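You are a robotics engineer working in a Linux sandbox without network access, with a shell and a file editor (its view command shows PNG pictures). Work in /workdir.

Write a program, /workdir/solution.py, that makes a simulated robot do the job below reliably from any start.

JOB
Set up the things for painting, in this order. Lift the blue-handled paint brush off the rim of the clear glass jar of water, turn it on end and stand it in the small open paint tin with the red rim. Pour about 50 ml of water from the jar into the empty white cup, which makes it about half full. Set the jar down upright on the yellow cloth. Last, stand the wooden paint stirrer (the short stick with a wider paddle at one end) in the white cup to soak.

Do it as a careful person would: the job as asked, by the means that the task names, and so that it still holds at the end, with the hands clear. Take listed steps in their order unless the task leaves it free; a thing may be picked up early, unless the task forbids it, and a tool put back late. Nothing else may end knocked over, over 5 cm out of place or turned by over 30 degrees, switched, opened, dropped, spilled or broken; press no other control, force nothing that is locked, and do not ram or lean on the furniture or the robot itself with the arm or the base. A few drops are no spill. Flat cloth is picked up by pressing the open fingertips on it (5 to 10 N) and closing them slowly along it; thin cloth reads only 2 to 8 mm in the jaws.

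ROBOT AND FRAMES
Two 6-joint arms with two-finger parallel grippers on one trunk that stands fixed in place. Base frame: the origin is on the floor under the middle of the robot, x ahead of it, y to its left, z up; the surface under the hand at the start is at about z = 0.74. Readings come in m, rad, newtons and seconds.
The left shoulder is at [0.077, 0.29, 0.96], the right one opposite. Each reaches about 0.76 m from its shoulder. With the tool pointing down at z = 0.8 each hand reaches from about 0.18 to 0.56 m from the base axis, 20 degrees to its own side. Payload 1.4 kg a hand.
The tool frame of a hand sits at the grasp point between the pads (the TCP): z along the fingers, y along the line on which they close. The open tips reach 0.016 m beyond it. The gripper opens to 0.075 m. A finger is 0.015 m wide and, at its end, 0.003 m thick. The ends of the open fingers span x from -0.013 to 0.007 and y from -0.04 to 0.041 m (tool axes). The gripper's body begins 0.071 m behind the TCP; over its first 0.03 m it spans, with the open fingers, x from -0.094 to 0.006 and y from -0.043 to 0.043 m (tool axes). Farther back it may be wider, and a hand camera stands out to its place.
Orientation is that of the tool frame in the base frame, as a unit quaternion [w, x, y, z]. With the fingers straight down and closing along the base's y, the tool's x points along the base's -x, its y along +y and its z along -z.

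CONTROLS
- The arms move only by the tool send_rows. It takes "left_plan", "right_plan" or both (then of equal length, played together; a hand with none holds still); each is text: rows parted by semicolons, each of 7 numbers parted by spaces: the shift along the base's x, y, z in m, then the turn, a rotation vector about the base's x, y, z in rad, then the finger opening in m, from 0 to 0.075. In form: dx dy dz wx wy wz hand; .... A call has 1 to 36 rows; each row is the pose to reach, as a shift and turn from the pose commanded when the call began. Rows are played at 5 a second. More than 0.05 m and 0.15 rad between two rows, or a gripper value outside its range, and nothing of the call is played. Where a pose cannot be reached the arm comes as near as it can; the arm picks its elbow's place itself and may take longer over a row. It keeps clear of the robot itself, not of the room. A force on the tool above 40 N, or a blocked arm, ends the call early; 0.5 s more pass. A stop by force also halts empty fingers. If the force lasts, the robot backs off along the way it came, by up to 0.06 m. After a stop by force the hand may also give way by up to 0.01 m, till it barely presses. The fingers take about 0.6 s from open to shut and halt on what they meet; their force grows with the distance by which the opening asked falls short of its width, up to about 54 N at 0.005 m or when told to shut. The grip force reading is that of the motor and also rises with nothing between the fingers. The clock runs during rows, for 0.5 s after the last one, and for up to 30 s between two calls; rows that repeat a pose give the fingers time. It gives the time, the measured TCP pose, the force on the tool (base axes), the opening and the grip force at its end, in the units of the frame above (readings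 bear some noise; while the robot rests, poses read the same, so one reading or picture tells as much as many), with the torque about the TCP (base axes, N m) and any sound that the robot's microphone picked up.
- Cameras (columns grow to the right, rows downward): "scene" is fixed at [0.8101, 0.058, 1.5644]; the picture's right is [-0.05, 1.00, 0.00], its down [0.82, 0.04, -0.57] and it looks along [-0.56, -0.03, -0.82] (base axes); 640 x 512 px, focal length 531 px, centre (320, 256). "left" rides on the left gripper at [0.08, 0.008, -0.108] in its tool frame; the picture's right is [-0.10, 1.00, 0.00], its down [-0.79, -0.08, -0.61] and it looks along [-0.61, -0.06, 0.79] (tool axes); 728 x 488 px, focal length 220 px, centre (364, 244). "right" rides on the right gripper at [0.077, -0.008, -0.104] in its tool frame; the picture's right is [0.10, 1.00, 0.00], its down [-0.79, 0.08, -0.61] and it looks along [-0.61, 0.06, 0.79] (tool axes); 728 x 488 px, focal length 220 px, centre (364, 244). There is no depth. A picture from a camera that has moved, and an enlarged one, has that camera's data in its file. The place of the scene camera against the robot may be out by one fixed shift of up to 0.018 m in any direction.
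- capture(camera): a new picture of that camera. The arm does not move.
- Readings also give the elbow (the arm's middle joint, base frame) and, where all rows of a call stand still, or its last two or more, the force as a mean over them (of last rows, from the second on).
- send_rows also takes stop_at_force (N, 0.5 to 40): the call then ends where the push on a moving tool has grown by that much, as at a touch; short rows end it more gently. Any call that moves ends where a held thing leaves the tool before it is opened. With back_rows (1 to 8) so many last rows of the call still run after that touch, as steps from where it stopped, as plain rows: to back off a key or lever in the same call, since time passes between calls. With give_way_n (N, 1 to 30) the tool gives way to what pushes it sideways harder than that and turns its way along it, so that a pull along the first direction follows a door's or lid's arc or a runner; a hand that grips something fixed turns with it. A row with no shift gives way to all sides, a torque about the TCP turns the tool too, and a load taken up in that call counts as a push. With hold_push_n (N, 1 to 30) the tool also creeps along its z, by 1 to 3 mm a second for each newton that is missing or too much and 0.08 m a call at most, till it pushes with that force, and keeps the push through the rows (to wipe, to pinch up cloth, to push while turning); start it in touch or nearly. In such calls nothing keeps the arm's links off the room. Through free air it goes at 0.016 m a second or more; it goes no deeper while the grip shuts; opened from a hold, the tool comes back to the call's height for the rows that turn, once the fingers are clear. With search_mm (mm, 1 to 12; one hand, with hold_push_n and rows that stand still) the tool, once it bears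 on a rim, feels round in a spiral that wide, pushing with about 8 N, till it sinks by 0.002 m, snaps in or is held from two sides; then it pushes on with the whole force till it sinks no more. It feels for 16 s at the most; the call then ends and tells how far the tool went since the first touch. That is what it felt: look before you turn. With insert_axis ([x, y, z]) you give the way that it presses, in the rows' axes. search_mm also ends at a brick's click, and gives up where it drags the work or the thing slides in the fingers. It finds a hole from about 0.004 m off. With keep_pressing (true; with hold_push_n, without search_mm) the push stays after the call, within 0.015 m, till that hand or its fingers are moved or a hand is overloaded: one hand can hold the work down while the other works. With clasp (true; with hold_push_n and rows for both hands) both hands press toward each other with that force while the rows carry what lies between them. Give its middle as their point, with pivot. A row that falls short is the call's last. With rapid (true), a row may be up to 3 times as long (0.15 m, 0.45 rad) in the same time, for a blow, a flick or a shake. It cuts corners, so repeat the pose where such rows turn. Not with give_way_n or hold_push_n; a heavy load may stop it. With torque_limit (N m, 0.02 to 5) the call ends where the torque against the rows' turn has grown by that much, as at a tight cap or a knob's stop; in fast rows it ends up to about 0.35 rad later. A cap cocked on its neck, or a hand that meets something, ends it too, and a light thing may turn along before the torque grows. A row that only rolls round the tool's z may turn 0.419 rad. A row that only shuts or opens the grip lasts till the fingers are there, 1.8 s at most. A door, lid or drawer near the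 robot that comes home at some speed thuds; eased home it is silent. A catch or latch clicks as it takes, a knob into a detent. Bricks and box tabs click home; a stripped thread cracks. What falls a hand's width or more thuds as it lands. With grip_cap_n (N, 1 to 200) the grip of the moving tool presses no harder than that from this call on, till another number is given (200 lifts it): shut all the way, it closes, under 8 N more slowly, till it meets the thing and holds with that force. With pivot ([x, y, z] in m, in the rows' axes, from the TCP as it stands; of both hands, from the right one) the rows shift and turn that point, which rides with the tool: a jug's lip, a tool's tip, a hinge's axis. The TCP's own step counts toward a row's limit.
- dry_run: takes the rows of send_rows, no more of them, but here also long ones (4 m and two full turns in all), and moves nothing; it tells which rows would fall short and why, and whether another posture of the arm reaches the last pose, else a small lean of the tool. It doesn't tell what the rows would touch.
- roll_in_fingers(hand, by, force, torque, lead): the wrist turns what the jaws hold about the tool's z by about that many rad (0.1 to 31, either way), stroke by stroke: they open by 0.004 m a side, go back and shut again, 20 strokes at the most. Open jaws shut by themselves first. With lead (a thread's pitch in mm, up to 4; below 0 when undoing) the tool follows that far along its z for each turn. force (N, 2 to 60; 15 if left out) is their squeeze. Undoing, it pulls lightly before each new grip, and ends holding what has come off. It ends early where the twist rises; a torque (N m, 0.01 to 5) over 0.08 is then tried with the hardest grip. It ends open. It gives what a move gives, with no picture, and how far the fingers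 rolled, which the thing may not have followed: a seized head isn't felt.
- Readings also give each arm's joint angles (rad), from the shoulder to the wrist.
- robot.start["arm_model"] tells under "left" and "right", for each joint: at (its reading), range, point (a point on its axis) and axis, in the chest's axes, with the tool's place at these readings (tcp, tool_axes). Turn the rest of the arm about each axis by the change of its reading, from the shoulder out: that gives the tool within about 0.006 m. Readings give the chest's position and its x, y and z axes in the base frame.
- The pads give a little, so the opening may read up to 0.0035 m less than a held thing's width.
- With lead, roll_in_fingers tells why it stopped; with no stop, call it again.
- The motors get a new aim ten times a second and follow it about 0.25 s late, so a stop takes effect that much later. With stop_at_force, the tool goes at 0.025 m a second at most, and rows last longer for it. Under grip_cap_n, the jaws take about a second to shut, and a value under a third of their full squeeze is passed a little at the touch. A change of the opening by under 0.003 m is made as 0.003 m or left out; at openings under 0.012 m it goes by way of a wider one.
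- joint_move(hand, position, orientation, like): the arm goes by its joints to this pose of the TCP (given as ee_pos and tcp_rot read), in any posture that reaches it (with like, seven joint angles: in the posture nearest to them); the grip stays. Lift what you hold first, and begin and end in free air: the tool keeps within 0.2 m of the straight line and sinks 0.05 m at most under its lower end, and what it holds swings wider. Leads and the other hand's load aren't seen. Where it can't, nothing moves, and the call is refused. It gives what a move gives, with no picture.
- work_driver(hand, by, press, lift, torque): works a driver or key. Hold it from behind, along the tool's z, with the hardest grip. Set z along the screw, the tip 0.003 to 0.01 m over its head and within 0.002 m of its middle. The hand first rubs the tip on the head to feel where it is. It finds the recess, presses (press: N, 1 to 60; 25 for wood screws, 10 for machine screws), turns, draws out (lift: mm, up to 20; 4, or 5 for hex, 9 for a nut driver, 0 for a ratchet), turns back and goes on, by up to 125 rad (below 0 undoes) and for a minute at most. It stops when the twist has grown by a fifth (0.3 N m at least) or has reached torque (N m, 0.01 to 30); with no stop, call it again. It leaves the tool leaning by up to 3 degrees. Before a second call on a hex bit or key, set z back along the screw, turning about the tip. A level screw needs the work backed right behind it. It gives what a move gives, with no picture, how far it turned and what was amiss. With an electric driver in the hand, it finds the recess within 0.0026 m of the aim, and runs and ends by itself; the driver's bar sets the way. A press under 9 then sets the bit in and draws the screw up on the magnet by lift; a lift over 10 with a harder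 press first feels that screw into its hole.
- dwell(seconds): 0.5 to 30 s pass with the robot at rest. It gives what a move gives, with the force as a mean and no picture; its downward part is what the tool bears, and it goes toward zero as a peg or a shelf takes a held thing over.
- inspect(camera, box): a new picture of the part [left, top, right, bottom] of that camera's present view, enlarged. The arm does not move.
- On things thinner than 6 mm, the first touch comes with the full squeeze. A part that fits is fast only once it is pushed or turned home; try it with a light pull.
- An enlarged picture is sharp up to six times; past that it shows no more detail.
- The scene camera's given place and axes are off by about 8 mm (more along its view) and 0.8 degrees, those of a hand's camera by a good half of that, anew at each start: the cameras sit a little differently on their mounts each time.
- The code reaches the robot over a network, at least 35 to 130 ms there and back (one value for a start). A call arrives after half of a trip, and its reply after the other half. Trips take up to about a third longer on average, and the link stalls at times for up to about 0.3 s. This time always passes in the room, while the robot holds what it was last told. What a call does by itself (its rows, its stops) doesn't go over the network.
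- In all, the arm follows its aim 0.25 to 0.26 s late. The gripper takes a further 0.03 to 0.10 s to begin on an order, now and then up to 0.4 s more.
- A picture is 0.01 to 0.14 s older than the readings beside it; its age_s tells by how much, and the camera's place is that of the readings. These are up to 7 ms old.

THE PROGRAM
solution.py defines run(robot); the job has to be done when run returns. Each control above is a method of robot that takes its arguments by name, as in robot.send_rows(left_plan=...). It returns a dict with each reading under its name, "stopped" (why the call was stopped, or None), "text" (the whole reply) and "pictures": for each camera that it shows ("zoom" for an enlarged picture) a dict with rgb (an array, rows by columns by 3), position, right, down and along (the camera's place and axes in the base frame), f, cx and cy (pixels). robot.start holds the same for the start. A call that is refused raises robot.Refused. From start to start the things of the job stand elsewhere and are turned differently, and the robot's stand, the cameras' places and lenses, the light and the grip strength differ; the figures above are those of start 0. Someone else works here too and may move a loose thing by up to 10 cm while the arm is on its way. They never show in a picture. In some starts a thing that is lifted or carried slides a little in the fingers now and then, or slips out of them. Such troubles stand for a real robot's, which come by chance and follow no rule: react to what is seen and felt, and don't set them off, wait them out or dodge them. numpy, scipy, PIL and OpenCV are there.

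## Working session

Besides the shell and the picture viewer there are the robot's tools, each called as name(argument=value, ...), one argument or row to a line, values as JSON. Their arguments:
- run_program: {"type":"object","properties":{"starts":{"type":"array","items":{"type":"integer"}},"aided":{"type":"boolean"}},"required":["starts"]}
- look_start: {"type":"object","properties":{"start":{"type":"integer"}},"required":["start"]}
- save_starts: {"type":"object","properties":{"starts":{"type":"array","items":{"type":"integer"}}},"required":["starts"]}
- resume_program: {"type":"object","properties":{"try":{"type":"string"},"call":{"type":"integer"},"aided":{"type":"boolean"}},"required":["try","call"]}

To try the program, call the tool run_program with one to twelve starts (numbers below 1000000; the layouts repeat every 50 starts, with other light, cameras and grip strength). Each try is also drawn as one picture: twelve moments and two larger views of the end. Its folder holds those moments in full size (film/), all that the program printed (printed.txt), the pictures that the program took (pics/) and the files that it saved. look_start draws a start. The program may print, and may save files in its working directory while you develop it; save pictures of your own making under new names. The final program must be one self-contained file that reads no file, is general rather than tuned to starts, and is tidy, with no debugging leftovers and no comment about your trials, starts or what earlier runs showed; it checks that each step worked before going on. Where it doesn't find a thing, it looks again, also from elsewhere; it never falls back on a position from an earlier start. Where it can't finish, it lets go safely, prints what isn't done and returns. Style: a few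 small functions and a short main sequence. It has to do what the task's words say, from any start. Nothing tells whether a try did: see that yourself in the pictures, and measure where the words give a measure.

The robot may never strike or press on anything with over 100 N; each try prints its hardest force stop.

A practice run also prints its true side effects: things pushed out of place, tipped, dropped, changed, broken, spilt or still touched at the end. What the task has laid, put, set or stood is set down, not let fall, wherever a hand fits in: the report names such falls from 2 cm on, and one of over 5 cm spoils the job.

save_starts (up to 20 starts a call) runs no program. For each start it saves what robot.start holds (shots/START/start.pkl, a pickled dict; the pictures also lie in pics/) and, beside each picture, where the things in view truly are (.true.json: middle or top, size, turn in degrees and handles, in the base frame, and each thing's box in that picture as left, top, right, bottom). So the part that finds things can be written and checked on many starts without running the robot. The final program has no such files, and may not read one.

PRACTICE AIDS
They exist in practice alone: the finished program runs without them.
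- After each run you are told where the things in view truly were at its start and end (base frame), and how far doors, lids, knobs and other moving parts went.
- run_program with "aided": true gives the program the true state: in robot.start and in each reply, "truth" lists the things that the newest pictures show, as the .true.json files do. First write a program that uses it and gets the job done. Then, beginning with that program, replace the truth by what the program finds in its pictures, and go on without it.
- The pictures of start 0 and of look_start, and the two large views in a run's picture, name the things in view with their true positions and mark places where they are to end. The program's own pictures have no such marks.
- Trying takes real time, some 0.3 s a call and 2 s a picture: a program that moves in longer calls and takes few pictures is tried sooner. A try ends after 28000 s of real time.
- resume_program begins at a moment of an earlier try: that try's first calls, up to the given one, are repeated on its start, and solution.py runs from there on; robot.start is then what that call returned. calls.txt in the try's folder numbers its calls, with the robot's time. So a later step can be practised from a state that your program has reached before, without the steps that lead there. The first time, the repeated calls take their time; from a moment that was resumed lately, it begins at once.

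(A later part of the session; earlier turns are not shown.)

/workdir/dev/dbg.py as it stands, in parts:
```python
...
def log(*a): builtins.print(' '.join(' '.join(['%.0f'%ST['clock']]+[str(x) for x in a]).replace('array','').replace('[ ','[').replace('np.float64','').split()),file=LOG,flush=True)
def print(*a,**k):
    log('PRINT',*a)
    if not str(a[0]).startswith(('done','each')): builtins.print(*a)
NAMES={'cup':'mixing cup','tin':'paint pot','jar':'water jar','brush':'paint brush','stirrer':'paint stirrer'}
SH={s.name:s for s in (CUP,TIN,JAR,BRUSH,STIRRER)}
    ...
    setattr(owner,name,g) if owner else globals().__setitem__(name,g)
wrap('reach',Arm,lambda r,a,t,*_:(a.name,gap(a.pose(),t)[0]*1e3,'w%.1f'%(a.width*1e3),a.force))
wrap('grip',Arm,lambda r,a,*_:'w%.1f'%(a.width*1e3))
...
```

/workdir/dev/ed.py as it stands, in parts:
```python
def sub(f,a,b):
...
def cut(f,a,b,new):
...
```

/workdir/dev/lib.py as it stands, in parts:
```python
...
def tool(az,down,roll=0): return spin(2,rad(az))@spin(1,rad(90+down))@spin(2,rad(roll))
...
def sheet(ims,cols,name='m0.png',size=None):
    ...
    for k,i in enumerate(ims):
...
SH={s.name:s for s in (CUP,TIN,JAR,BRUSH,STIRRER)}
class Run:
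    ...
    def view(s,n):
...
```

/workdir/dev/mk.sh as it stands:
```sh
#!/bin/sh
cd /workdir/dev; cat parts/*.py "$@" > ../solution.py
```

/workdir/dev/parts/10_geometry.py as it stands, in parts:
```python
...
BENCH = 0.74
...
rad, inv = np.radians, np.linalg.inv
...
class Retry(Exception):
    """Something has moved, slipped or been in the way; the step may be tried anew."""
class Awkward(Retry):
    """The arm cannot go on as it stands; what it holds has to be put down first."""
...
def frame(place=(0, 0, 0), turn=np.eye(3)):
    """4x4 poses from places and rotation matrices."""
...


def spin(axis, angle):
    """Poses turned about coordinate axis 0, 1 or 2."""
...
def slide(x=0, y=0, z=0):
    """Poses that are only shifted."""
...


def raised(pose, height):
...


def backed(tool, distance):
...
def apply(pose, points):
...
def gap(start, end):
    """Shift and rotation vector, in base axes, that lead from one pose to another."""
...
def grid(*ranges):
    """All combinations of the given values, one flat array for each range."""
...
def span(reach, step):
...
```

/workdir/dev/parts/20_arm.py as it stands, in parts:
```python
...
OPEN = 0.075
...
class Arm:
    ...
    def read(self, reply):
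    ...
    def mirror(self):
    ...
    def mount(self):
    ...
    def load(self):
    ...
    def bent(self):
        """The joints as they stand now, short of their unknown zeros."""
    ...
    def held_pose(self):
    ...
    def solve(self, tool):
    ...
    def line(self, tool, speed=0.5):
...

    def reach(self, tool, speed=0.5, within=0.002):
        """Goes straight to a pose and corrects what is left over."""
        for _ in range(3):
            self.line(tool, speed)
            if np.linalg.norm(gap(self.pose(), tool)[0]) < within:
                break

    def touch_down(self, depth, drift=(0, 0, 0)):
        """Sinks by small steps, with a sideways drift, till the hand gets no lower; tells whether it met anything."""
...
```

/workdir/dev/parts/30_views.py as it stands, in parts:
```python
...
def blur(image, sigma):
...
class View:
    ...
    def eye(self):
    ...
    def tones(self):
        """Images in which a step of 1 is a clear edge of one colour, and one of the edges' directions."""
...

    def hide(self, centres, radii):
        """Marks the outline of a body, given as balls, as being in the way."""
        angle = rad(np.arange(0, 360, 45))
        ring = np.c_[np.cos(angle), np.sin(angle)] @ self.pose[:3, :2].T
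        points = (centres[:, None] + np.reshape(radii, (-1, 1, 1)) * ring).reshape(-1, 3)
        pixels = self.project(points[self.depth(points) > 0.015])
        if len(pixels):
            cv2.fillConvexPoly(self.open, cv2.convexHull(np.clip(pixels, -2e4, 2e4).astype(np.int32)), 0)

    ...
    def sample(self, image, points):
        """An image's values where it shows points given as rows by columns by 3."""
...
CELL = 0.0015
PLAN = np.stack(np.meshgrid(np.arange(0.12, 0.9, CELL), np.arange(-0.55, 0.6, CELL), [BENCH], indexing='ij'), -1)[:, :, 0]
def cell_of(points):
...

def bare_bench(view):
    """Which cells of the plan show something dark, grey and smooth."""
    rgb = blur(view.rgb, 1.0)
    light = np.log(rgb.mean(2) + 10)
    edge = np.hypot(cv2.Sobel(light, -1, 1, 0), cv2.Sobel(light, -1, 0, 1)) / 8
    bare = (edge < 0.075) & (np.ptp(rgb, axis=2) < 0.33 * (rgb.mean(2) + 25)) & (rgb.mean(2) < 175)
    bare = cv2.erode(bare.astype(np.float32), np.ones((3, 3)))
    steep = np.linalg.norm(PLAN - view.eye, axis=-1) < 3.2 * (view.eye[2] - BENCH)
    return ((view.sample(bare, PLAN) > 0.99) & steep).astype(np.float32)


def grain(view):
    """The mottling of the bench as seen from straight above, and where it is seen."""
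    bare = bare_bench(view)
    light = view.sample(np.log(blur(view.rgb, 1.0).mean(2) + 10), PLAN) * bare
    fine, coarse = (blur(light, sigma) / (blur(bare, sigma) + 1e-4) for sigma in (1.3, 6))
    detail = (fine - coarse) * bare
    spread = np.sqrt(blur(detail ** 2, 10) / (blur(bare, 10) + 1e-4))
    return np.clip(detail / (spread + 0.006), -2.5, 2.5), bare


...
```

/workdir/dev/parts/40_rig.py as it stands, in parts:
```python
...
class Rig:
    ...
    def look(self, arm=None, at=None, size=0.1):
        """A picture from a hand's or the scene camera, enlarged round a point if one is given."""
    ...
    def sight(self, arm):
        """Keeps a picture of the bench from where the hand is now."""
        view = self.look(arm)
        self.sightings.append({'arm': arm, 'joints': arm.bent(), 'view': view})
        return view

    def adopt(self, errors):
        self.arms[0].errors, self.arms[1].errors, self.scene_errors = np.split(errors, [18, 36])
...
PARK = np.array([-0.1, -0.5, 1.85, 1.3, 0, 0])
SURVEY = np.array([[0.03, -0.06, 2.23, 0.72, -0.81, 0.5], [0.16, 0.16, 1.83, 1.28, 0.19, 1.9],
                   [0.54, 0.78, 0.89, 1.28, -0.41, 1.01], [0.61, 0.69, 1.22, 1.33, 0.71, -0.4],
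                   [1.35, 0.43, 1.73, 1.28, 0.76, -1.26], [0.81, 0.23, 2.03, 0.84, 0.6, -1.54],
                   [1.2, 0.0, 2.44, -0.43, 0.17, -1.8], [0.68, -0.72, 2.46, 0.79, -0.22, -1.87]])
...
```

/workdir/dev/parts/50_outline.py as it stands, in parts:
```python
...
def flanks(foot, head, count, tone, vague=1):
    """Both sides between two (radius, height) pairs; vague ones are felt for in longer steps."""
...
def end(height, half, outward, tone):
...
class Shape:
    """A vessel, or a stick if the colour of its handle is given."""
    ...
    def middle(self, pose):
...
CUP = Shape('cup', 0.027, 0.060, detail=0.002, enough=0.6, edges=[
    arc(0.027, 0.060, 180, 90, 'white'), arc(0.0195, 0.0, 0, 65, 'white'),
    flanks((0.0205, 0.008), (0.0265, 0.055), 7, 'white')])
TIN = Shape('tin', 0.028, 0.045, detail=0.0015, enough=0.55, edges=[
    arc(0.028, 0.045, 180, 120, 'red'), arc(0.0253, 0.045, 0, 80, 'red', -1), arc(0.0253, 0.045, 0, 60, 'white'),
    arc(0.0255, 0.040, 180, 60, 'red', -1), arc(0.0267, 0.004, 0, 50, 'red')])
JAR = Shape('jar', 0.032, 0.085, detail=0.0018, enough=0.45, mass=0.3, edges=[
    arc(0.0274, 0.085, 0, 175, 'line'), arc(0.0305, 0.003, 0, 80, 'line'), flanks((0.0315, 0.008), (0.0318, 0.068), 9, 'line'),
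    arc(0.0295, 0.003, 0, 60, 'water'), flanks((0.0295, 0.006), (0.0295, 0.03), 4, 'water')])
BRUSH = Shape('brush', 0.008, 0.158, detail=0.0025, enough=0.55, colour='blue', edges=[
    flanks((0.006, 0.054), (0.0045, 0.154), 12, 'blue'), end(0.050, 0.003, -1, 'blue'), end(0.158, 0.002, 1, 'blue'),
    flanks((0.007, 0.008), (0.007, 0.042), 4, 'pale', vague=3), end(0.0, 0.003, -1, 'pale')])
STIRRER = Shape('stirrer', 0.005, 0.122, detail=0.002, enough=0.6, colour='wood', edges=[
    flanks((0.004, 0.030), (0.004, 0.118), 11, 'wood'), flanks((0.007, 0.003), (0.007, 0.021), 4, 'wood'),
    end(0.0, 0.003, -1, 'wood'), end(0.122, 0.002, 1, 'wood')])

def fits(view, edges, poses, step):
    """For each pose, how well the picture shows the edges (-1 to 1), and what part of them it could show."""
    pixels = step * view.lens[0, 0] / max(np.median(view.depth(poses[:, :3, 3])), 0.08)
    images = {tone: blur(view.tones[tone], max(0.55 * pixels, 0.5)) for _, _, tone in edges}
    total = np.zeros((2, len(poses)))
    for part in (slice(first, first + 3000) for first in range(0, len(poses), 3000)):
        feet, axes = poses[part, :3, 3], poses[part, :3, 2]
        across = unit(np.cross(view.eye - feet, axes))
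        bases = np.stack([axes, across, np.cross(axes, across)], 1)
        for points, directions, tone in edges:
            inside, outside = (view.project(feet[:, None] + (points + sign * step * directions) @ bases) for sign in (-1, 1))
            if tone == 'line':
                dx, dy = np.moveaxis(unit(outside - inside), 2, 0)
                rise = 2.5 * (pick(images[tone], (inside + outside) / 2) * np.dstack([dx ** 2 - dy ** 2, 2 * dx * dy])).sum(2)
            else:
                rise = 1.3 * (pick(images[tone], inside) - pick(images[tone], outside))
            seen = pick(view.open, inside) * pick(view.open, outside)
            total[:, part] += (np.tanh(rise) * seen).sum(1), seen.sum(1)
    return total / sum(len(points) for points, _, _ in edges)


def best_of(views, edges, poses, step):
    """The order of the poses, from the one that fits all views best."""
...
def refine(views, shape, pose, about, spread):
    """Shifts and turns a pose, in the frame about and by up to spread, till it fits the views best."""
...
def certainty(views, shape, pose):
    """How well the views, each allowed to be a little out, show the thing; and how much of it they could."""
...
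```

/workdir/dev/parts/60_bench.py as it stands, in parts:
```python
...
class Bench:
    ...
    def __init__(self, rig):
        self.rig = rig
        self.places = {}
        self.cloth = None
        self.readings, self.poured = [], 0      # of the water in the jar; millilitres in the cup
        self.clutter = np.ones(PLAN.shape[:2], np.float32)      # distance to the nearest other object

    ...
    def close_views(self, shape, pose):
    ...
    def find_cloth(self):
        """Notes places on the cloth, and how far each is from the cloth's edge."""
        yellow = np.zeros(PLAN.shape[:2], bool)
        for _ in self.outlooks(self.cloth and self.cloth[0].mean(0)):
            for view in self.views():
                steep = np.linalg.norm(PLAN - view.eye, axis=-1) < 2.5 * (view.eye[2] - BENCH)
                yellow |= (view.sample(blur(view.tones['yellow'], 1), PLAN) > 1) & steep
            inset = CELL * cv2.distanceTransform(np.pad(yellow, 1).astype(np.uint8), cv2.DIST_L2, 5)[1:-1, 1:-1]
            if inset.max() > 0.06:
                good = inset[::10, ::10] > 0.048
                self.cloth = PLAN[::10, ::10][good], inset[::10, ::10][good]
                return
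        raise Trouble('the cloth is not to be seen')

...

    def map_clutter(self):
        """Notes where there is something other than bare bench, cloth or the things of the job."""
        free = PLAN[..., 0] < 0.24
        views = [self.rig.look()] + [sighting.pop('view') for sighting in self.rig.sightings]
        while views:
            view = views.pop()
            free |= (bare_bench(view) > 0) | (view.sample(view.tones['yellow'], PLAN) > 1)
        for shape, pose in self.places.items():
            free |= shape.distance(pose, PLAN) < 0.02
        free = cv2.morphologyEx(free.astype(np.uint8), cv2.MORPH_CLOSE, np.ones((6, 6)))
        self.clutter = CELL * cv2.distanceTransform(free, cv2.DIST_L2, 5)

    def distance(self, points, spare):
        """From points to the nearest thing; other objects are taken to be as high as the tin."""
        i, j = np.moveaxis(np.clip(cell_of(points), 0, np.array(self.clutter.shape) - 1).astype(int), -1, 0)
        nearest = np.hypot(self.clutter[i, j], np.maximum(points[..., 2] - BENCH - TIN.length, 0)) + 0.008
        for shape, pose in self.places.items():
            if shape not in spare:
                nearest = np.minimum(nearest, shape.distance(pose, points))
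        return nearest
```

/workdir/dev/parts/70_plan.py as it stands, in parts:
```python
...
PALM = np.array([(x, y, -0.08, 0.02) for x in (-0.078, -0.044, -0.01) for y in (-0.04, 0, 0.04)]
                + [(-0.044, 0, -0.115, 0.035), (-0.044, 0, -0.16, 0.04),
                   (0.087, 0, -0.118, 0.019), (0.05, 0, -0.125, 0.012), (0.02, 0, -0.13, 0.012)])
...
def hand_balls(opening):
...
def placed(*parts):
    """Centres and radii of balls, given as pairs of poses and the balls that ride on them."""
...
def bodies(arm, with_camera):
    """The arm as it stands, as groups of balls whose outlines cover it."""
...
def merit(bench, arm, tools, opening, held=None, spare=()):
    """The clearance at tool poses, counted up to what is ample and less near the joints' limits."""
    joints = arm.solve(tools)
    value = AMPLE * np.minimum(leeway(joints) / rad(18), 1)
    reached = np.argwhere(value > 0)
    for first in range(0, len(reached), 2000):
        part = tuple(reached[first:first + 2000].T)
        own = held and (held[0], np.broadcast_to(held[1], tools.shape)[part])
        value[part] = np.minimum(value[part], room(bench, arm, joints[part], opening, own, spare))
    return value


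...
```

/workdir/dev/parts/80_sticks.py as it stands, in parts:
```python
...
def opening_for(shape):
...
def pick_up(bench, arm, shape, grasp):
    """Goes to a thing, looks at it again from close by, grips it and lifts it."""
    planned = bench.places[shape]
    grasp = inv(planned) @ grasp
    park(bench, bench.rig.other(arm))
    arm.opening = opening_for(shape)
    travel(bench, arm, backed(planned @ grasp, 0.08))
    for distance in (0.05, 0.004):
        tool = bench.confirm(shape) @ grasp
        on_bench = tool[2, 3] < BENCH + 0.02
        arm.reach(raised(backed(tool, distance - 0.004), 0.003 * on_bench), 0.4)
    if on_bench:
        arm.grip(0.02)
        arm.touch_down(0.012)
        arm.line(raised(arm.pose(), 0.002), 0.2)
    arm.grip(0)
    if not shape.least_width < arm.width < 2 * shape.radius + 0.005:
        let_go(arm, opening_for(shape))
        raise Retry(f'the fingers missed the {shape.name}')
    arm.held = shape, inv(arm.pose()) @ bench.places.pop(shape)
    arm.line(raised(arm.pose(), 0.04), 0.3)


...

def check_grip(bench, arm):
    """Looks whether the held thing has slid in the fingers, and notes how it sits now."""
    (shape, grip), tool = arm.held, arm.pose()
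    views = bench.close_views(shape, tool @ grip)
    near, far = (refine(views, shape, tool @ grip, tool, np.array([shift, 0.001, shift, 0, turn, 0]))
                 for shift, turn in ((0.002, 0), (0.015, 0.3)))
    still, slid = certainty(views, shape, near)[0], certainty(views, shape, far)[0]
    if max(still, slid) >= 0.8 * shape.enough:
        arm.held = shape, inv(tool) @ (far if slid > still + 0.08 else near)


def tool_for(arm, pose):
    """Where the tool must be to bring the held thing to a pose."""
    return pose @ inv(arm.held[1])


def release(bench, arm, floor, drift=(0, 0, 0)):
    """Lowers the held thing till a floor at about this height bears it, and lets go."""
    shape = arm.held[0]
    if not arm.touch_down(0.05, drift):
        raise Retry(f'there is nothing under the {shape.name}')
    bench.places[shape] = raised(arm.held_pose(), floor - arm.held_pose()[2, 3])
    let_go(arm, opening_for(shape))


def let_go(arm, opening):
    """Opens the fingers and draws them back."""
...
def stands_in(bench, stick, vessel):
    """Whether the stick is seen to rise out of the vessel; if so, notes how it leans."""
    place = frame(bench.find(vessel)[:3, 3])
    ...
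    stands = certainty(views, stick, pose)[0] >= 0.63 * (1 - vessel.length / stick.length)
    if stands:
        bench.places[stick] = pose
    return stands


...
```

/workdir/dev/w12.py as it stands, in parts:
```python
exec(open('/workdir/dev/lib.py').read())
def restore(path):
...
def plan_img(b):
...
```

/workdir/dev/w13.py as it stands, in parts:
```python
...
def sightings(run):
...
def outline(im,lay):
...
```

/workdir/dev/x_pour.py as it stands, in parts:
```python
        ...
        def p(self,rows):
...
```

View /workdir/dev/m0.png

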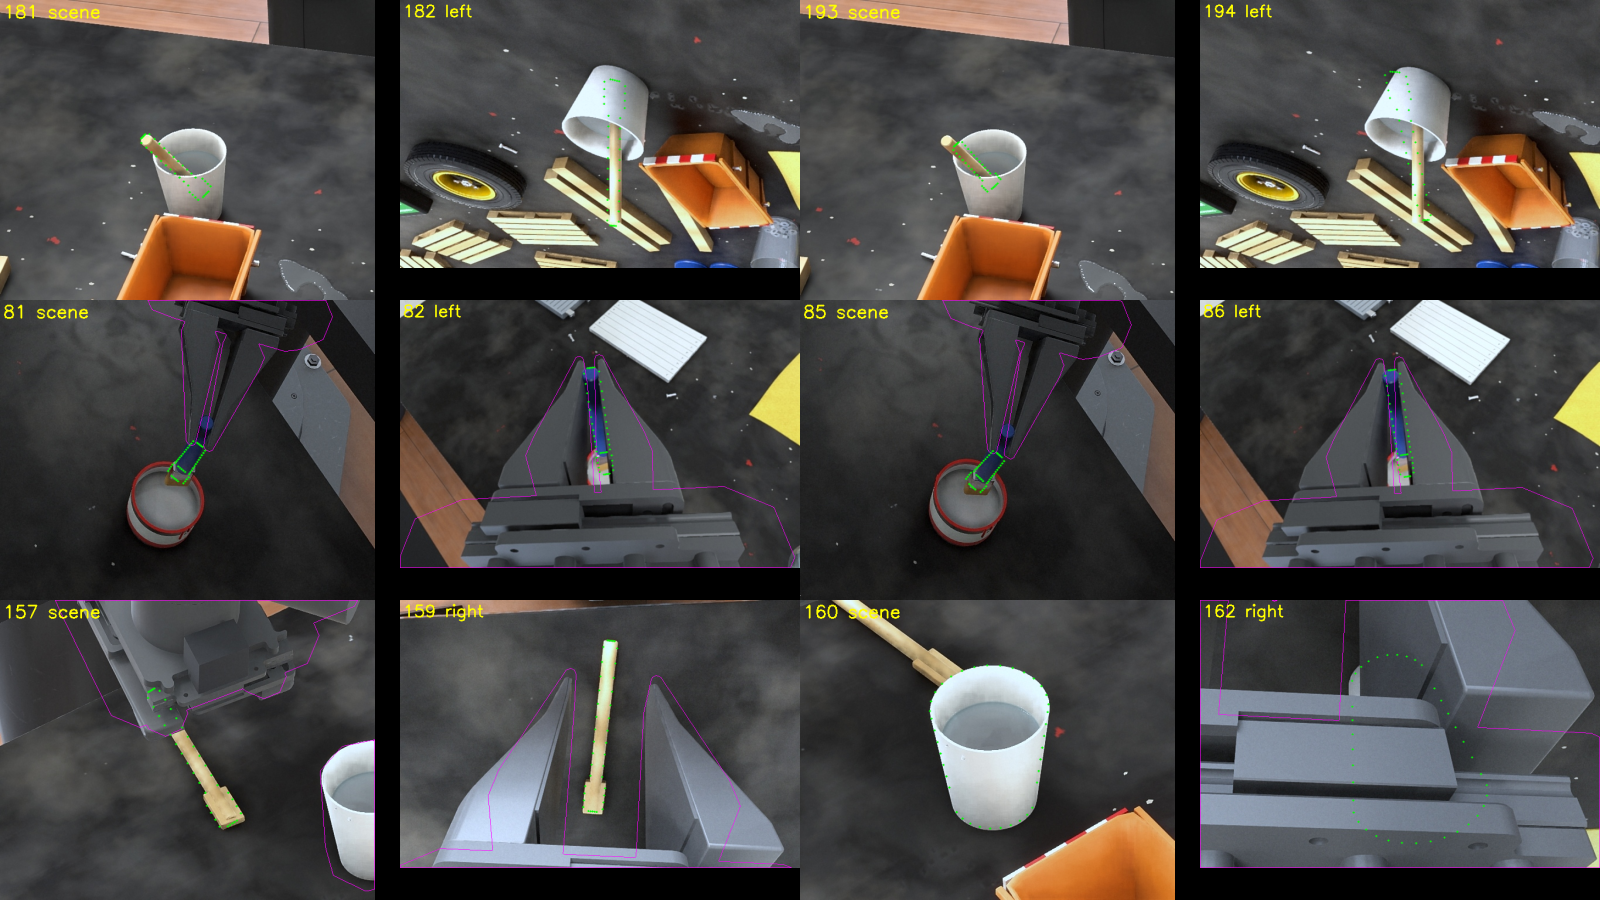

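```bash
cd /workdir/dev; for d in ../runs/02[256]*/log.txt; do echo -n "$(echo $d | cut -d/ -f3) "; awk '/holding/{h=$4} /touch_down/{ if(h!=""){ gsub(/[(),\[\]]/," "); printf "%s %s f%s | ", substr(h,1,2),$7,$10; h=""} }' $d; echo; done | awk 'NF>1'
cat > w15.py <<'E'
exec(open('/workdir/dev/lib.py').read())
for d in sorted(glob.glob('/workdir/runs/02[256]*/dbg.pkl')):
    r=Run(d.split('/')[-2]); out=[]; off=np.zeros(3)
    for f in r.fits:
        t=f.get('truth')
        if f['shape'] in('tin','cup') and t and max(f['each'])>0.8:
            e=SH[f['shape']].middle(f['pose'])-t['centre']
            if np.linalg.norm(e)<0.02: off=e*[1,1,0]
        if f['spread'][4]==0.3 and f['shape']!='jar' and t and t['tilt']>50:
            sh=SH[f['shape']]; V=[r.view(n) for n in f['views']]; tool=f['about']; own=['left','right'][int(np.argmin([np.linalg.norm(x-tool) for x in f['tools']]))]
            def rep(p): return '%.2f %s t%.0f'%(certainty(V,sh,p)[0],np.round((sh.middle(p)-t['centre']-off)*1e3).astype(int),np.degrees(np.arccos(p[2,2]))-(90-t['tilt']))
            a=rep(f['pose'])
            for v in V:
                if v.cam==own: v.open[:]=1
            print(d.split('/')[-2][-7:],sh.name[:2],'prior',rep(f['prior']),'| old far',a,'| new far',rep(refine(V,sh,f['prior'],tool,np.array([0.015,0.001,0.015,0,0.3,0]))),flush=True)
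E
timeout 500 python w15.py | tr -s ' ' | sed 's/\[ /[/g' > w15.txt; wc -l w15.txt; awk 'NR%2==0' w15.txt | head -34
```

```text
022_start2 br 739.6 f2.1 | ja 741.6 f-1.3 | st 746.2 f8.4 | st 747. f3. | 
022_start3 br 756.5 f3. | ja 740.8 f-0.2 | 
022_start4 br 740.9 f4.6 | ja 743. f0.3 | st 752. f1.7 | 
022_start6 br 741.4 f3.8 | ja 746.2 f-1.6 | st 744.7 f1.9 | 
022_start7 br 743.5 f1.3 | ja 744.2 f-0.9 | st 747.9 f3.6 | 
022_start9 br 741.8 f4.4 | ja 739.8 f-1.2 | st 749. f1. | 
025_start61 br 737.6 f2.6 | ja 745.3 f-0.3 | st 740.6 f2.1 | 
025_start63 br 745.9 f3.5 | ja 742.9 f-1.1 | st 747.1 f3.4 | 
025_start68 br 743.2 f4.7 | ja 740. f0.7 | st 746.5 f3. | 
026_start3 br 745.1 f1.1 | ja 742.6 f-0.9 | st 740.7 f5.2 | st 742.4 f2.6 | 
026_start60 br 735.1 f4.5 | ja 741.8 f-0.8 | st 748.1 f3.5 | 
026_start62 br 749.1 f1.3 | br 756.5 f32.1 | br 739.6 f3.8 | ja 739.8 f-0.9 | st 745.9 f3. | 
026_start64 br 745.4 f4. | ja 740.1 f-0.8 | st 745.3 f3.1 | 
026_start65 br 740.8 f2.6 | ja 741.2 f0.2 | st 744. f1.9 | 
026_start66 br 742.4 f4.1 | ja 740.7 f1.4 | st 746.9 f1.8 | 
60 w15.txt
_start2 br prior 0.55 [3 -1 -1] t-1 | old far 0.83 [2 1 -5] t2 | new far 0.59 [2 1 -5] t4
_start2 st prior 0.55 [1 1 2] t0 | old far 0.61 [1 0 3] t1 | new far 0.55 [1 1 3] t-1
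_start3 br prior 0.59 [-2 1 0] t-1 | old far 0.79 [-1 1 -7] t2 | new far 0.62 [-2 2 -7] t4
_start4 br prior 0.52 [5 4 -2] t-0 | old far 0.69 [4 3 -4] t-0 | new far 0.64 [4 3 -3] t-0
_start4 st prior 0.33 [0 -4 -1] t0 | old far 0.48 [-4 -2 -12] t-2 | new far 0.41 [-4 -2 -12] t-2
_start6 br prior 0.67 [3 -1 -1] t-1 | old far 0.84 [2 -1 -3] t1 | new far 0.69 [1 -1 -3] t2
_start6 st prior 0.48 [2 1 -1] t0 | old far 0.60 [0 1 -1] t-1 | new far 0.51 [0 1 0] t-4
_start7 br prior 0.56 [2 2 0] t-1 | old far 0.65 [1 0 -5] t5 | new far 0.60 [-1 -1 -8] t5
_start7 st prior 0.33 [4 3 3] t0 | old far 0.42 [3 3 7] t2 | new far 0.38 [2 3 4] t1
_start9 br prior 0.61 [1 -2 -2] t-1 | old far 0.71 [1 0 0] t3 | new far 0.61 [0 -1 -2] t5
_start9 st prior 0.59 [2 1 1] t0 | old far 0.65 [2 3 -5] t1 | new far 0.63 [0 2 -5] t1
start61 br prior 0.68 [-1 0 -8] t0 | old far 0.76 [-1 0 -7] t-0 | new far 0.69 [-1 0 -6] t5
start61 st prior 0.58 [1 -1 -2] t0 | old far 0.59 [1 -1 -6] t2 | new far 0.58 [1 0 -5] t1
start63 br prior 0.40 [-2 -2 3] t-1 | old far 0.49 [-1 4 -3] t7 | new far 0.49 [0 3 -1] t6
start63 st prior 0.43 [-2 2 4] t-0 | old far 0.53 [-3 -2 -10] t-1 | new far 0.44 [-1 2 4] t-1
start68 br prior 0.70 [1 1 2] t-1 | old far 0.81 [0 -1 2] t2 | new far 0.74 [-1 -2 2] t3
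start68 st prior 0.36 [3 4 1] t1 | old far 0.43 [-1 4 -9] t1 | new far 0.37 [-1 4 -9] t0
_start3 br prior 0.58 [2 0 1] t-1 | old far 0.77 [1 -1 1] t3 | new far 0.62 [0 0 1] t2
_start3 st prior 0.66 [0 -2 -1] t-0 | old far 0.68 [-1 0 -1] t3 | new far 0.66 [-1 -1 -2] t-1
start60 br prior 0.46 [2 -1 7] t0 | old far 0.57 [4 1 -10] t8 | new far 0.63 [3 0 -10] t8
start60 st prior 0.45 [0 2 2] t1 | old far 0.51 [1 1 4] t1 | new far 0.44 [1 1 4] t1
start62 br prior 0.56 [4 0 1] t-1 | old far 0.73 [4 0 -3] t2 | new far 0.57 [3 0 -3] t2
start62 br prior 0.71 [4 1 -5] t-0 | old far 0.77 [3 1 -5] t-0 | new far 0.72 [2 0 -3] t-3
start62 st prior 0.37 [3 0 0] t1 | old far 0.41 [3 0 -3] t1 | new far 0.36 [3 0 -3] t1
start64 br prior 0.48 [1 -3 3] t-1 | old far 0.60 [2 0 -6] t6 | new far 0.58 [2 1 -6] t7
start64 st prior 0.42 [0 0 1] t0 | old far 0.46 [0 0 -1] t1 | new far 0.42 [1 -1 1] t-1
start65 br prior 0.76 [-1 0 -3] t-1 | old far 0.76 [-1 0 -5] t-2 | new far 0.77 [-1 1 -5] t-2
start65 st prior 0.41 [1 0 0] t0 | old far 0.47 [-2 0 -9] t1 | new far 0.41 [-2 0 -8] t0
start66 br prior 0.64 [-1 0 0] t-1 | old far 0.62 [-1 0 -13] t11 | new far 0.63 [0 -3 -10] t11
start66 st prior 0.72 [0 -1 1] t-0 | old far 0.69 [-2 1 -5] t1 | new far 0.74 [-2 1 -6] t1
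```

```bash
cd /workdir/dev; cat > w16.py <<'E'
exec(open('/workdir/dev/lib.py').read())
R=[]; part=int(sys.argv[1])
for k,d in enumerate(sorted(glob.glob('/workdir/runs/02[256]*/dbg.pkl'))):
    name=d.split('/')[-2]
    if name in('026_start66','026_start60') or k%2!=part: continue
    r=Run(name); seen={}
    for f in r.fits:
        t=f.get('truth')
        if f['spread'][4]==0.3 and t and (t['tilt']>50 or f['shape']=='jar'):
            seen[f['shape']]=seen.get(f['shape'],0)+1
            if seen[f['shape']]>(2 if f['shape']=='jar' else 1): continue
            sh=SH[f['shape']]; V=[r.view(n) for n in f['views']]; tool=f['about']; true=f['prior']
            for dx,dz,tu in((0,0,0),(9,0,0),(-9,0,0),(0,9,0),(0,0,12),(0,0,-12)):
                prior=tool@slide(dx*1e-3,0,dz*1e-3)@spin(1,rad(tu))@inv(tool)@true; row=[]
                for shift,turn in((0,0),(0.002,0),(0.015,0),(0.008,0.3)):
                    p=refine(V,sh,prior,tool,np.array([shift,0.001,shift,0,turn,0])) if shift else prior
                    k0=sh.length*(sh is JAR); e=(p[:3,3]+k0*p[:3,2]-true[:3,3]-k0*true[:3,2])*1e3
                    row.append((certainty(V,sh,p)[0],np.hypot(*e[:2]),abs(e[2]),np.degrees(np.arccos(np.clip(p[:3,2]@true[:3,2],-1,1)))))
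                R.append((name,sh.name,(dx,dz,tu),row))
pickle.dump(R,open(f'w16_{part}.pkl','wb'))
E
(OMP_NUM_THREADS=1 python w16.py 0 & OMP_NUM_THREADS=1 python w16.py 1; wait); python - <<'E'
import pickle,numpy as np
np.set_printoptions(precision=2,suppress=True,linewidth=200)
R=pickle.load(open('/workdir/dev/w16_0.pkl','rb'))+pickle.load(open('/workdir/dev/w16_1.pkl','rb'))
for sh in('brush','stirrer','jar'):
    print(sh)
    for pert in sorted({r[2] for r in R}):
        A=np.array([r[3] for r in R if r[1]==sh and r[2]==pert])
        g=lambda k:np.percentile(A[:,k,0]-A[:,1,0],[10,50,100])
        print(' ',pert,len(A),'still %.2f'%np.median(A[:,1,0]),'gain shift',g(2),'turn',g(3),'err(xy,z,deg) near',np.median(A[:,1,1:],0).round(),'shift',np.median(A[:,2,1:],0).round(),'turn',np.median(A[:,3,1:],0).round())
E
```

```text
brush
  (-9, 0, 0) 13 still 0.72 gain shift [-0.01  0.    0.16] turn [-0.01  0.04  0.19] err(xy,z,deg) near [2. 7. 0.] shift [1. 5. 0.] turn [5. 3. 3.]
  (0, 0, -12) 13 still 0.15 gain shift [0.06 0.16 0.28] turn [0.38 0.6  0.82] err(xy,z,deg) near [31.  9. 12.] shift [19.  6. 12.] turn [4. 3. 3.]
  (0, 0, 0) 13 still 0.79 gain shift [-0.06 -0.02  0.08] turn [-0.03  0.01  0.12] err(xy,z,deg) near [2. 2. 0.] shift [1. 5. 0.] turn [4. 4. 3.]
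  (0, 0, 12) 13 still 0.13 gain shift [0.02 0.15 0.48] turn [0.29 0.67 0.77] err(xy,z,deg) near [31.  2. 12.] shift [15.  5. 12.] turn [4. 3. 3.]
  (0, 9, 0) 13 still 0.70 gain shift [-0.03  0.06  0.16] turn [-0.02  0.07  0.3 ] err(xy,z,deg) near [5. 5. 0.] shift [1. 5. 0.] turn [4. 4. 3.]
  (9, 0, 0) 13 still 0.64 gain shift [-0.01  0.09  0.28] turn [0.01 0.11 0.28] err(xy,z,deg) near [1. 7. 0.] shift [1. 5. 0.] turn [4. 1. 3.]
stirrer
  (-9, 0, 0) 12 still 0.46 gain shift [0.   0.02 0.06] turn [-0.01  0.03  0.06] err(xy,z,deg) near [2. 6. 0.] shift [1. 3. 0.] turn [2. 1. 1.]
  (0, 0, -12) 12 still 0.18 gain shift [0.02 0.04 0.17] turn [0.22 0.3  0.49] err(xy,z,deg) near [22.  2. 12.] shift [ 7.  3. 12.] turn [2. 4. 1.]
  (0, 0, 0) 12 still 0.46 gain shift [-0.01 -0.    0.04] turn [-0.    0.01  0.05] err(xy,z,deg) near [1. 2. 0.] shift [2. 3. 0.] turn [2. 4. 2.]
  (0, 0, 12) 12 still 0.18 gain shift [-0.    0.06  0.2 ] turn [0.25 0.32 0.52] err(xy,z,deg) near [20.  5. 12.] shift [ 7.  6. 12.] turn [2. 3. 1.]
  (0, 9, 0) 12 still 0.31 gain shift [0.02 0.18 0.37] turn [0.03 0.15 0.36] err(xy,z,deg) near [7. 2. 0.] shift [2. 3. 0.] turn [2. 4. 1.]
  (9, 0, 0) 12 still 0.43 gain shift [-0.01  0.01  0.36] turn [-0.01  0.02  0.26] err(xy,z,deg) near [3. 8. 0.] shift [2. 4. 0.] turn [2. 3. 2.]
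jar
  (-9, 0, 0) 25 still 0.53 gain shift [0.02 0.11 0.44] turn [0.02 0.12 0.43] err(xy,z,deg) near [6. 4. 0.] shift [1. 1. 0.] turn [1. 1. 1.]
  (0, 0, -12) 25 still 0.58 gain shift [-0.    0.02  0.08] turn [0.01 0.1  0.16] err(xy,z,deg) near [10.  2. 12.] shift [11.  5. 12.] turn [1. 1. 1.]
  (0, 0, 0) 25 still 0.68 gain shift [-0.01  0.    0.02] turn [-0.04 -0.01  0.03] err(xy,z,deg) near [1. 1. 0.] shift [1. 1. 0.] turn [1. 1. 1.]
  (0, 0, 12) 25 still 0.47 gain shift [-0.02 -0.01  0.04] turn [0.12 0.17 0.3 ] err(xy,z,deg) near [ 7.  2. 12.] shift [ 9.  5. 12.] turn [1. 1. 1.]
  (0, 9, 0) 25 still 0.56 gain shift [0.07 0.12 0.25] turn [0.05 0.12 0.24] err(xy,z,deg) near [4. 5. 0.] shift [1. 1. 0.] turn [1. 1. 1.]
  (9, 0, 0) 25 still 0.56 gain shift [0.04 0.17 0.32] turn [0.03 0.14 0.3 ] err(xy,z,deg) near [6. 4. 0.] shift [1. 1. 0.] turn [2. 1. 1.]
```

```bash
cd /workdir/dev; cat > w10.py <<'E'
exec(open('/workdir/dev/lib.py').read())
def score(views,stick,vessel,place,mode):
    heading, lean, off = grid(rad(np.arange(0, 360, 4)), rad(np.arange(0, 48, 2)), span(0.018, 0.006))
    poses = place @ spin(2, heading) @ slide(off, 0, 0.004) @ spin(1, lean)
    poses = poses[abs(off + vessel.length * np.tan(lean)) < vessel.radius]
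    if mode:
        L=stick.length; e=[flanks((0.0045,L-0.05),(0.0042,L-0.004),9,stick.colour),end(L,0.002,1,stick.colour)]
        if mode==2: e.append(flanks((0.0042,L-0.05),(0.0042,L-0.004),9,'line'))
        stick=Shape('h',stick.radius,L,stick.detail,0,e,stick.colour)
    pose = poses[best_of(views, stick.edges, poses, 0.003)[0]]
    pose = refine(views, stick, pose, frame(stick.middle(pose)), np.array([0.006, 0.006, 0.004, 0.08, 0.08, 0]))
    return certainty(views, stick, pose)[0]
P={}
for k,d in enumerate(sorted(glob.glob('/workdir/runs/02[256]*/dbg.pkl')+glob.glob('/workdir/runs/019*/dbg.pkl'))):
    if k%2!=int(sys.argv[1]): continue
    r=Run(d.split('/')[-2])
    for st,ve in((BRUSH,TIN),(STIRRER,CUP)):
        last=None; first=None; n=0
        for f in r.fits:
            if f['shape']==ve.name and max(f['each'])>0.7:
                last=frame(f['pose'][:3,3])
                if first is None: first=last
            if f['shape']==st.name and abs(f['spread'][3]-0.08)<1e-9 and (n<1 or st is STIRRER):
                n+=1; t=f.get('truth') or {}
                P.setdefault((st.name,'pos' if 45<t['tilt']<135 else 'fell'),[]).append([score([r.view(n) for n in f['views']],st,ve,last,h) for h in(0,1,2)])
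        if first is not None: P.setdefault((st.name,'neg'),[]).append([score([r.view(n) for n in sorted(r.meta)[:3]],st,ve,first,h) for h in(0,1,2)])
pickle.dump(P,open(f'w10_{sys.argv[1]}.pkl','wb'))
E
(OMP_NUM_THREADS=1 python w10.py 0 & OMP_NUM_THREADS=1 python w10.py 1; wait); python - <<'E'
import pickle,numpy as np
np.set_printoptions(precision=2,suppress=True,linewidth=200)
A,B=(pickle.load(open(f'/workdir/dev/w10_{k}.pkl','rb')) for k in(0,1))
for k in sorted({*A,*B}):
    v=np.sort(A.get(k,[])+B.get(k,[]),0); print(k,len(v),*[v[:4,m] if k[1]=='pos' else v[-4:,m] for m in range(3)])
E
```

```text
('brush', 'fell') 6 [0.18 0.21 0.24 0.34] [0.4  0.43 0.51 0.52] [0.42 0.47 0.56 0.56]
('brush', 'neg') 21 [0.16 0.18 0.28 0.36] [0.26 0.26 0.47 0.59] [0.33 0.38 0.49 0.59]
('brush', 'pos') 15 [0.64 0.7  0.7  0.7 ] [0.97 0.97 0.98 0.98] [0.84 0.89 0.9  0.91]
('stirrer', 'neg') 21 [0.2  0.21 0.22 0.22] [0.3  0.3  0.32 0.33] [0.33 0.36 0.36 0.42]
('stirrer', 'pos') 31 [0.22 0.37 0.39 0.39] [0.58 0.62 0.62 0.63] [0.63 0.63 0.64 0.66]
```

```bash
cd /workdir/dev; cp -r parts parts_bak2; python - <<'E'
from ed import *
# clutter by vote
cut('30_views.py','def bare_bench(view):','def grain(view):','''def bare_bench(view):
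    """Which pixels show something dark, grey and smooth."""
    rgb = blur(view.rgb, 1.0)
    light = np.log(rgb.mean(2) + 10)
    edge = np.hypot(cv2.Sobel(light, -1, 1, 0), cv2.Sobel(light, -1, 0, 1)) / 8
    bare = (edge < 0.075) & (np.ptp(rgb, axis=2) < 0.33 * (rgb.mean(2) + 25)) & (rgb.mean(2) < 175)
    return cv2.erode(bare.astype(np.float32), np.ones((3, 3)))


''')
sub('30_views.py',"    bare = bare_bench(view)\n","    bare = ((view.sample(bare_bench(view), PLAN) > 0.99) & view.overlooks(PLAN)).astype(np.float32)\n")
sub('30_views.py','''    def hide(self, centres''','''    def overlooks(self, points, flattest=3.2):
        """Whether points are seen steeply enough from above."""
        return np.linalg.norm(points - self.eye, axis=-1) < flattest * (self.eye[2] - points[..., 2])

    def hide(self, centres''')
sub('60_bench.py','''                steep = np.linalg.norm(PLAN - view.eye, axis=-1) < 2.5 * (view.eye[2] - BENCH)
                yellow |= (view.sample(blur(view.tones['yellow'], 1), PLAN) > 1) & steep
''','''                yellow |= (view.sample(blur(view.tones['yellow'], 1), PLAN) > 1) & view.overlooks(PLAN, 2.5)
''')
sub('40_rig.py','''        view = self.look(arm)
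        self.sightings.append({'arm': arm, 'joints': arm.bent(), 'view': view})
        return view
''','''        view = self.look(arm)
        for centres, radii in bodies(arm, with_camera=False)[:2]:
            view.hide(centres, radii + 0.003)
        self.sightings.append({'arm': arm, 'joints': arm.bent(), 'view': view})
''')
cut('60_bench.py','    def map_clutter(self):','        for shape, pose in self.places.items():\n            if shape not in spare','''    def map_clutter(self):
        """Notes where most views show something other than bare bench, cloth or the things of the job."""
        level, (votes, voters) = PLAN + 0.022 * Z, np.zeros((2, *PLAN.shape[:2]))
        views = [self.rig.look()] + [sighting.pop('view') for sighting in self.rig.sightings]
        while views:
            view = views.pop()
            for shape, pose in self.places.items():
                view.hide(apply(pose, shape.skin), 0.003)
            seen = (view.sample(view.open, level) > 0.99) & view.overlooks(level)
            voters += seen
            votes += seen & (view.sample(np.maximum(bare_bench(view), view.tones['yellow'] > 1), level) > 0.99)
        free = (votes >= 0.28 * voters) | (PLAN[..., 0] < 0.27)
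        for shape, pose in self.places.items():
            free |= shape.distance(pose, level) < 0.012
        free = cv2.morphologyEx(free.astype(np.uint8), cv2.MORPH_CLOSE, np.ones((11, 11)))
        self.clutter = CELL * cv2.distanceTransform(free, cv2.DIST_L2, 5)

    def distance(self, points, spare):
        """From points to the nearest thing; other objects are taken to be as high as the tin."""
        i, j = np.moveaxis(np.clip(cell_of(points), 0, np.array(self.clutter.shape) - 1).astype(int), -1, 0)
        nearest = np.hypot(self.clutter[i, j], np.maximum(points[..., 2] - BENCH - TIN.length, 0))
''')
# blocked approach
sub('60_bench.py',"        self.cloth = None\n","        self.cloth = None\n        self.blocked = []       # tool poses on the way to which a hand has met something\n")
sub('20_arm.py','''        """Goes straight to a pose and corrects what is left over."""
        for _ in range(3):
            self.line(tool, speed)
            if np.linalg.norm(gap(self.pose(), tool)[0]) < within:
                break
''','''        """Goes straight to a pose and corrects what is left over; tells whether the way was free."""
        for attempt in range(3):
            self.line(tool, speed)
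            left = np.linalg.norm(gap(self.pose(), tool)[0])
            if left < 0.002 or (attempt and left > 0.008):
                break
        return left <= 0.008
''')
sub('20_arm.py',"def reach(self, tool, speed=0.5, within=0.002):","def reach(self, tool, speed):")
sub('80_sticks.py','''        arm.reach(raised(backed(tool, distance - 0.004), 0.003 * on_bench), 0.4)
''','''        if not arm.reach(raised(backed(tool, distance - 0.004), 0.003 * on_bench), 0.4):
            bench.blocked.append(tool)
            let_go(arm, opening_for(shape))
            raise Retry(f'something is in the way to the {shape.name}')
''')
sub('70_plan.py','''    reached = np.argwhere(value > 0)
''','''    for tool in bench.blocked:
        value[np.linalg.norm(apply(tools - tool, PALM[:, :3]), axis=-1).max(-1) < 0.035] = -1
    reached = np.argwhere(value > 0)
''')
# in-hand check
cut('80_sticks.py','def check_grip','def tool_for','''def check_grip(bench, arm):
    """Looks whether the held thing has slid or turned in the fingers, notes how it sits, and tells how sure that is."""
    (shape, grip), tool = arm.held, arm.pose()
    views, options = bench.close_views(shape, tool @ grip), []
    for shift, turn, doubt in ((0.002, 0, 0), (0.018, 0, 0.05), (0.012, 0.35, 0.17 if shape.colour else 0.07)):
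        pose = refine(views, shape, tool @ grip, tool, np.array([shift, 0.001, shift, 0, turn, 0]))
        options.append((certainty(views, shape, pose)[0], doubt, pose))
    score, _, pose = max(options, key=lambda option: option[0] - option[1])
    if score > 0.35:
        arm.held = shape, inv(tool) @ pose
    return score


''')
sub('85_jar.py','''    check_grip(bench, arm)
    water =''','''    if check_grip(bench, arm) < JAR.enough:
        raise Awkward('the jar does not sit well in the fingers')
    water =''')
sub('80_sticks.py','''        raise Retry(f'there is nothing under the {shape.name}')
''','''        raise Retry(f'there is nothing under the {shape.name}')
    if shape is BRUSH and arm.held_pose()[2, 3] > floor + 0.003:
        arm.touch_down(0.02, drift)
''')
# standing check by the handle
sub('50_outline.py','''

def fits(view''','''HANDLE = {stick: Shape(stick.name, stick.radius, stick.length, stick.detail, enough, [
    flanks((0.0045, stick.length - 0.05), (0.0042, stick.length - 0.004), 9, stick.colour),
    end(stick.length, 0.002, 1, stick.colour)]) for stick, enough in ((BRUSH, 0.75), (STIRRER, 0.45))}


def fits(view''')
cut('80_sticks.py','    pose = poses[best_of(views, stick.edges','    if stands:','''    handle = HANDLE[stick]
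    pose = poses[best_of(views, handle.edges, poses, 0.003)[0]]
    pose = refine(views, handle, pose, frame(stick.middle(pose)), np.array([0.006, 0.006, 0.004, 0.08, 0.08, 0]))
    stands = certainty(views, handle, pose)[0] >= handle.enough
''')
E
cat > w17.py <<'E'
exec(open('/workdir/dev/w13.py').read().split("if __name__=='__main__':\n    b,V")[0])
ims=[]
for run,lay in(('026_start66',16),('026_start60',10),('026_start65',15),('026_start64',14)):
    b,V=sightings(run)
    for v in V:
        if v.rgb.shape[1]>700:
            best=min(((np.nan_to_num(abs(a.solve(v.pose@inv(a.mount()))*a.mirror()-np.vstack([SURVEY,PARK])).max(1).min(),nan=9),k) for k,a in enumerate(b.rig.arms)))
            for balls in np.split(hand_balls(OPEN),[10,20])[:2]:
                c,r=placed((v.pose@inv(b.rig.arms[best[1]].mount()),balls)); v.hide(c,r+0.003)
    b.rig.look=lambda:V[0]; b.rig.sightings=[{'view':v} for v in V[1:]]; b.map_clutter(); ims.append(outline(plan_img(b),lay)[60:400,60:720])
    pickle.dump(b.clutter,open(f'clut{lay}.pkl','wb'))
sheet(ims,2)
E
python w17.py; (python fake.py 'range(0,20)' > f0.txt 2>&1 & python fake.py 'range(20,40)' > f1.txt 2>&1; wait); cat f0.txt f1.txt | cut -d'|' -f2 | paste - - | cut -c1-110; grep -h '!!\|Error' f0.txt f1.txt | cut -c1-200
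```

```text
 r dn37 hd30,330,0 25/25/25 (13) 	 r dn45 hd90,315,0 20/20/17 (13) 
 r dn55 hd90,315,0 25/22/25 (13) 	 r dn45 hd-15,315,0 25/23/21 (13) 
 r dn37 hd45,315,0 25/25/16 (13) 	 r dn45 hd75,315,0 22/25/25 (13) 
 r dn45 hd15,315,0 25/20/21 (13) 	 r dn37 hd45,315,0 25/25/25 (13) 
 l dn31 hd-15,45,0 13/17/13 (13) 	 r dn37 hd45,105,0 25/24/16 (13) 
 r dn37 hd45,315,0 25/25/25 (13) 	 r dn37 hd45,315,0 25/24/25 (13) 
 r dn45 hd-15,315,0 25/23/21 (13) 	 l dn45 hd-75,45,-30 25/10/25 (13) 
 r dn37 hd45,300,0 25/24/25 (13) 	 l dn45 hd30,45,-30 25/10/25 (13) 
 r dn37 hd75,330,30 19/10/16 (12) 	 r dn37 hd45,300,0 25/25/25 (13) 
 r dn37 hd45,315,0 25/25/25 (13) 	 l dn45 hd-15,45,0 25/20/25 (13) 
 r dn55 hd105,315,0 25/24/25 (13) 	 r dn37 hd60,330,0 25/25/25 (13) 
 r dn37 hd60,75,0 25/25/25 (13) 	 l dn37 hd-30,45,0 25/18/25 (13) 
 r dn37 hd45,90,0 25/25/25 (13) 	 l dn45 hd30,45,-30 25/10/25 (13) 
 r dn37 hd60,105,0 21/22/25 (13) 	 l dn55 hd60,45,0 9/15/25 (13) 
 r dn37 hd45,315,0 25/25/25 (13) 	 r dn31 hd30,300,0 13/11/13 (13) 
 r dn31 hd45,315,0 13/19/8 (13) 	 l dn37 hd-75,30,0 25/25/25 (13) 
 r dn37 hd45,315,0 25/25/25 (13) 	 l dn55 hd30,45,0 25/17/25 (13) 
 l dn45 hd30,240,30 25/10/25 (13) 	 l dn45 hd15,30,-30 25/10/25 (13) 
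 r dn37 hd60,90,0 25/25/25 (13) 	 r dn31 hd30,105,-30 13/9/13 (13) 
 r dn37 hd30,315,0 25/23/25 (13) 	 r dn45 hd75,315,0 21/20/20 (13) 
```

View /workdir/dev/m0.png

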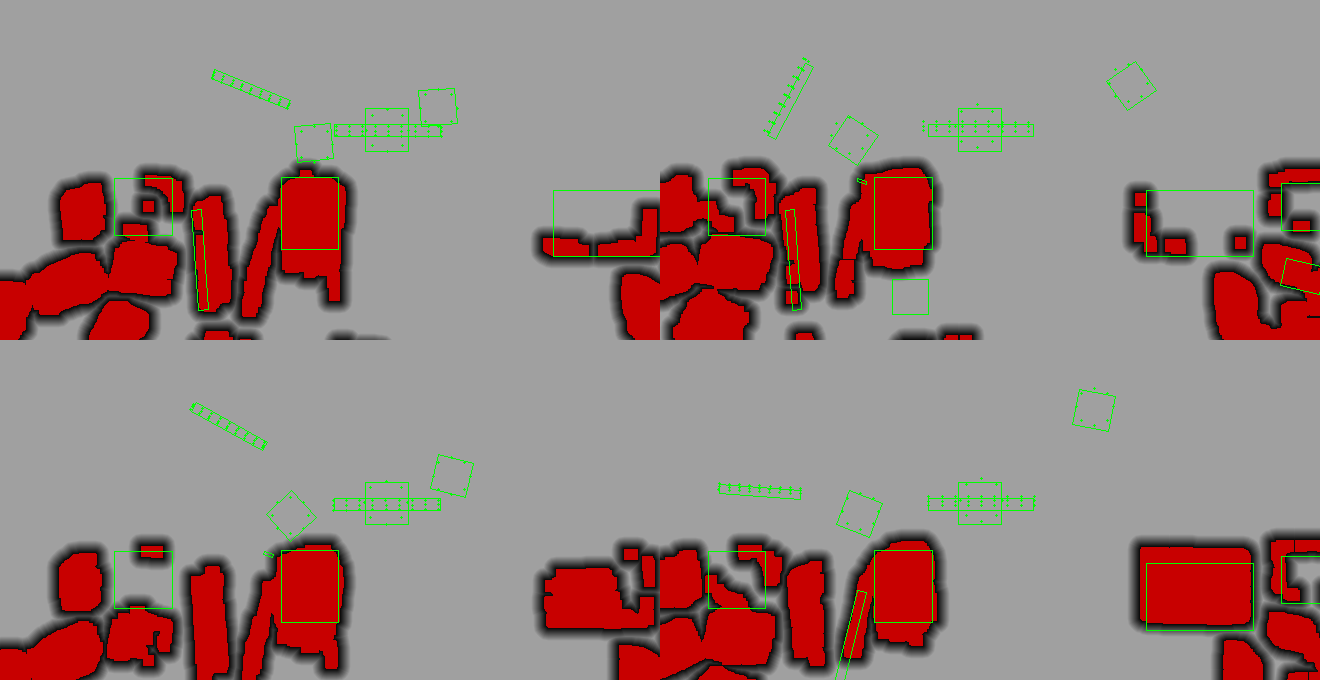

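```bash
cd /workdir/dev; sed -i "s/^wrap('reach',Arm,lambda r,a,t,\*_:(a.name,/wrap('reach',Arm,lambda r,a,t,*_:(r,a.name,/" dbg.py; ./mk.sh dbg.py; python -c "import ast;ast.parse(open('/workdir/solution.py').read())"
```

```text
(no output)
```

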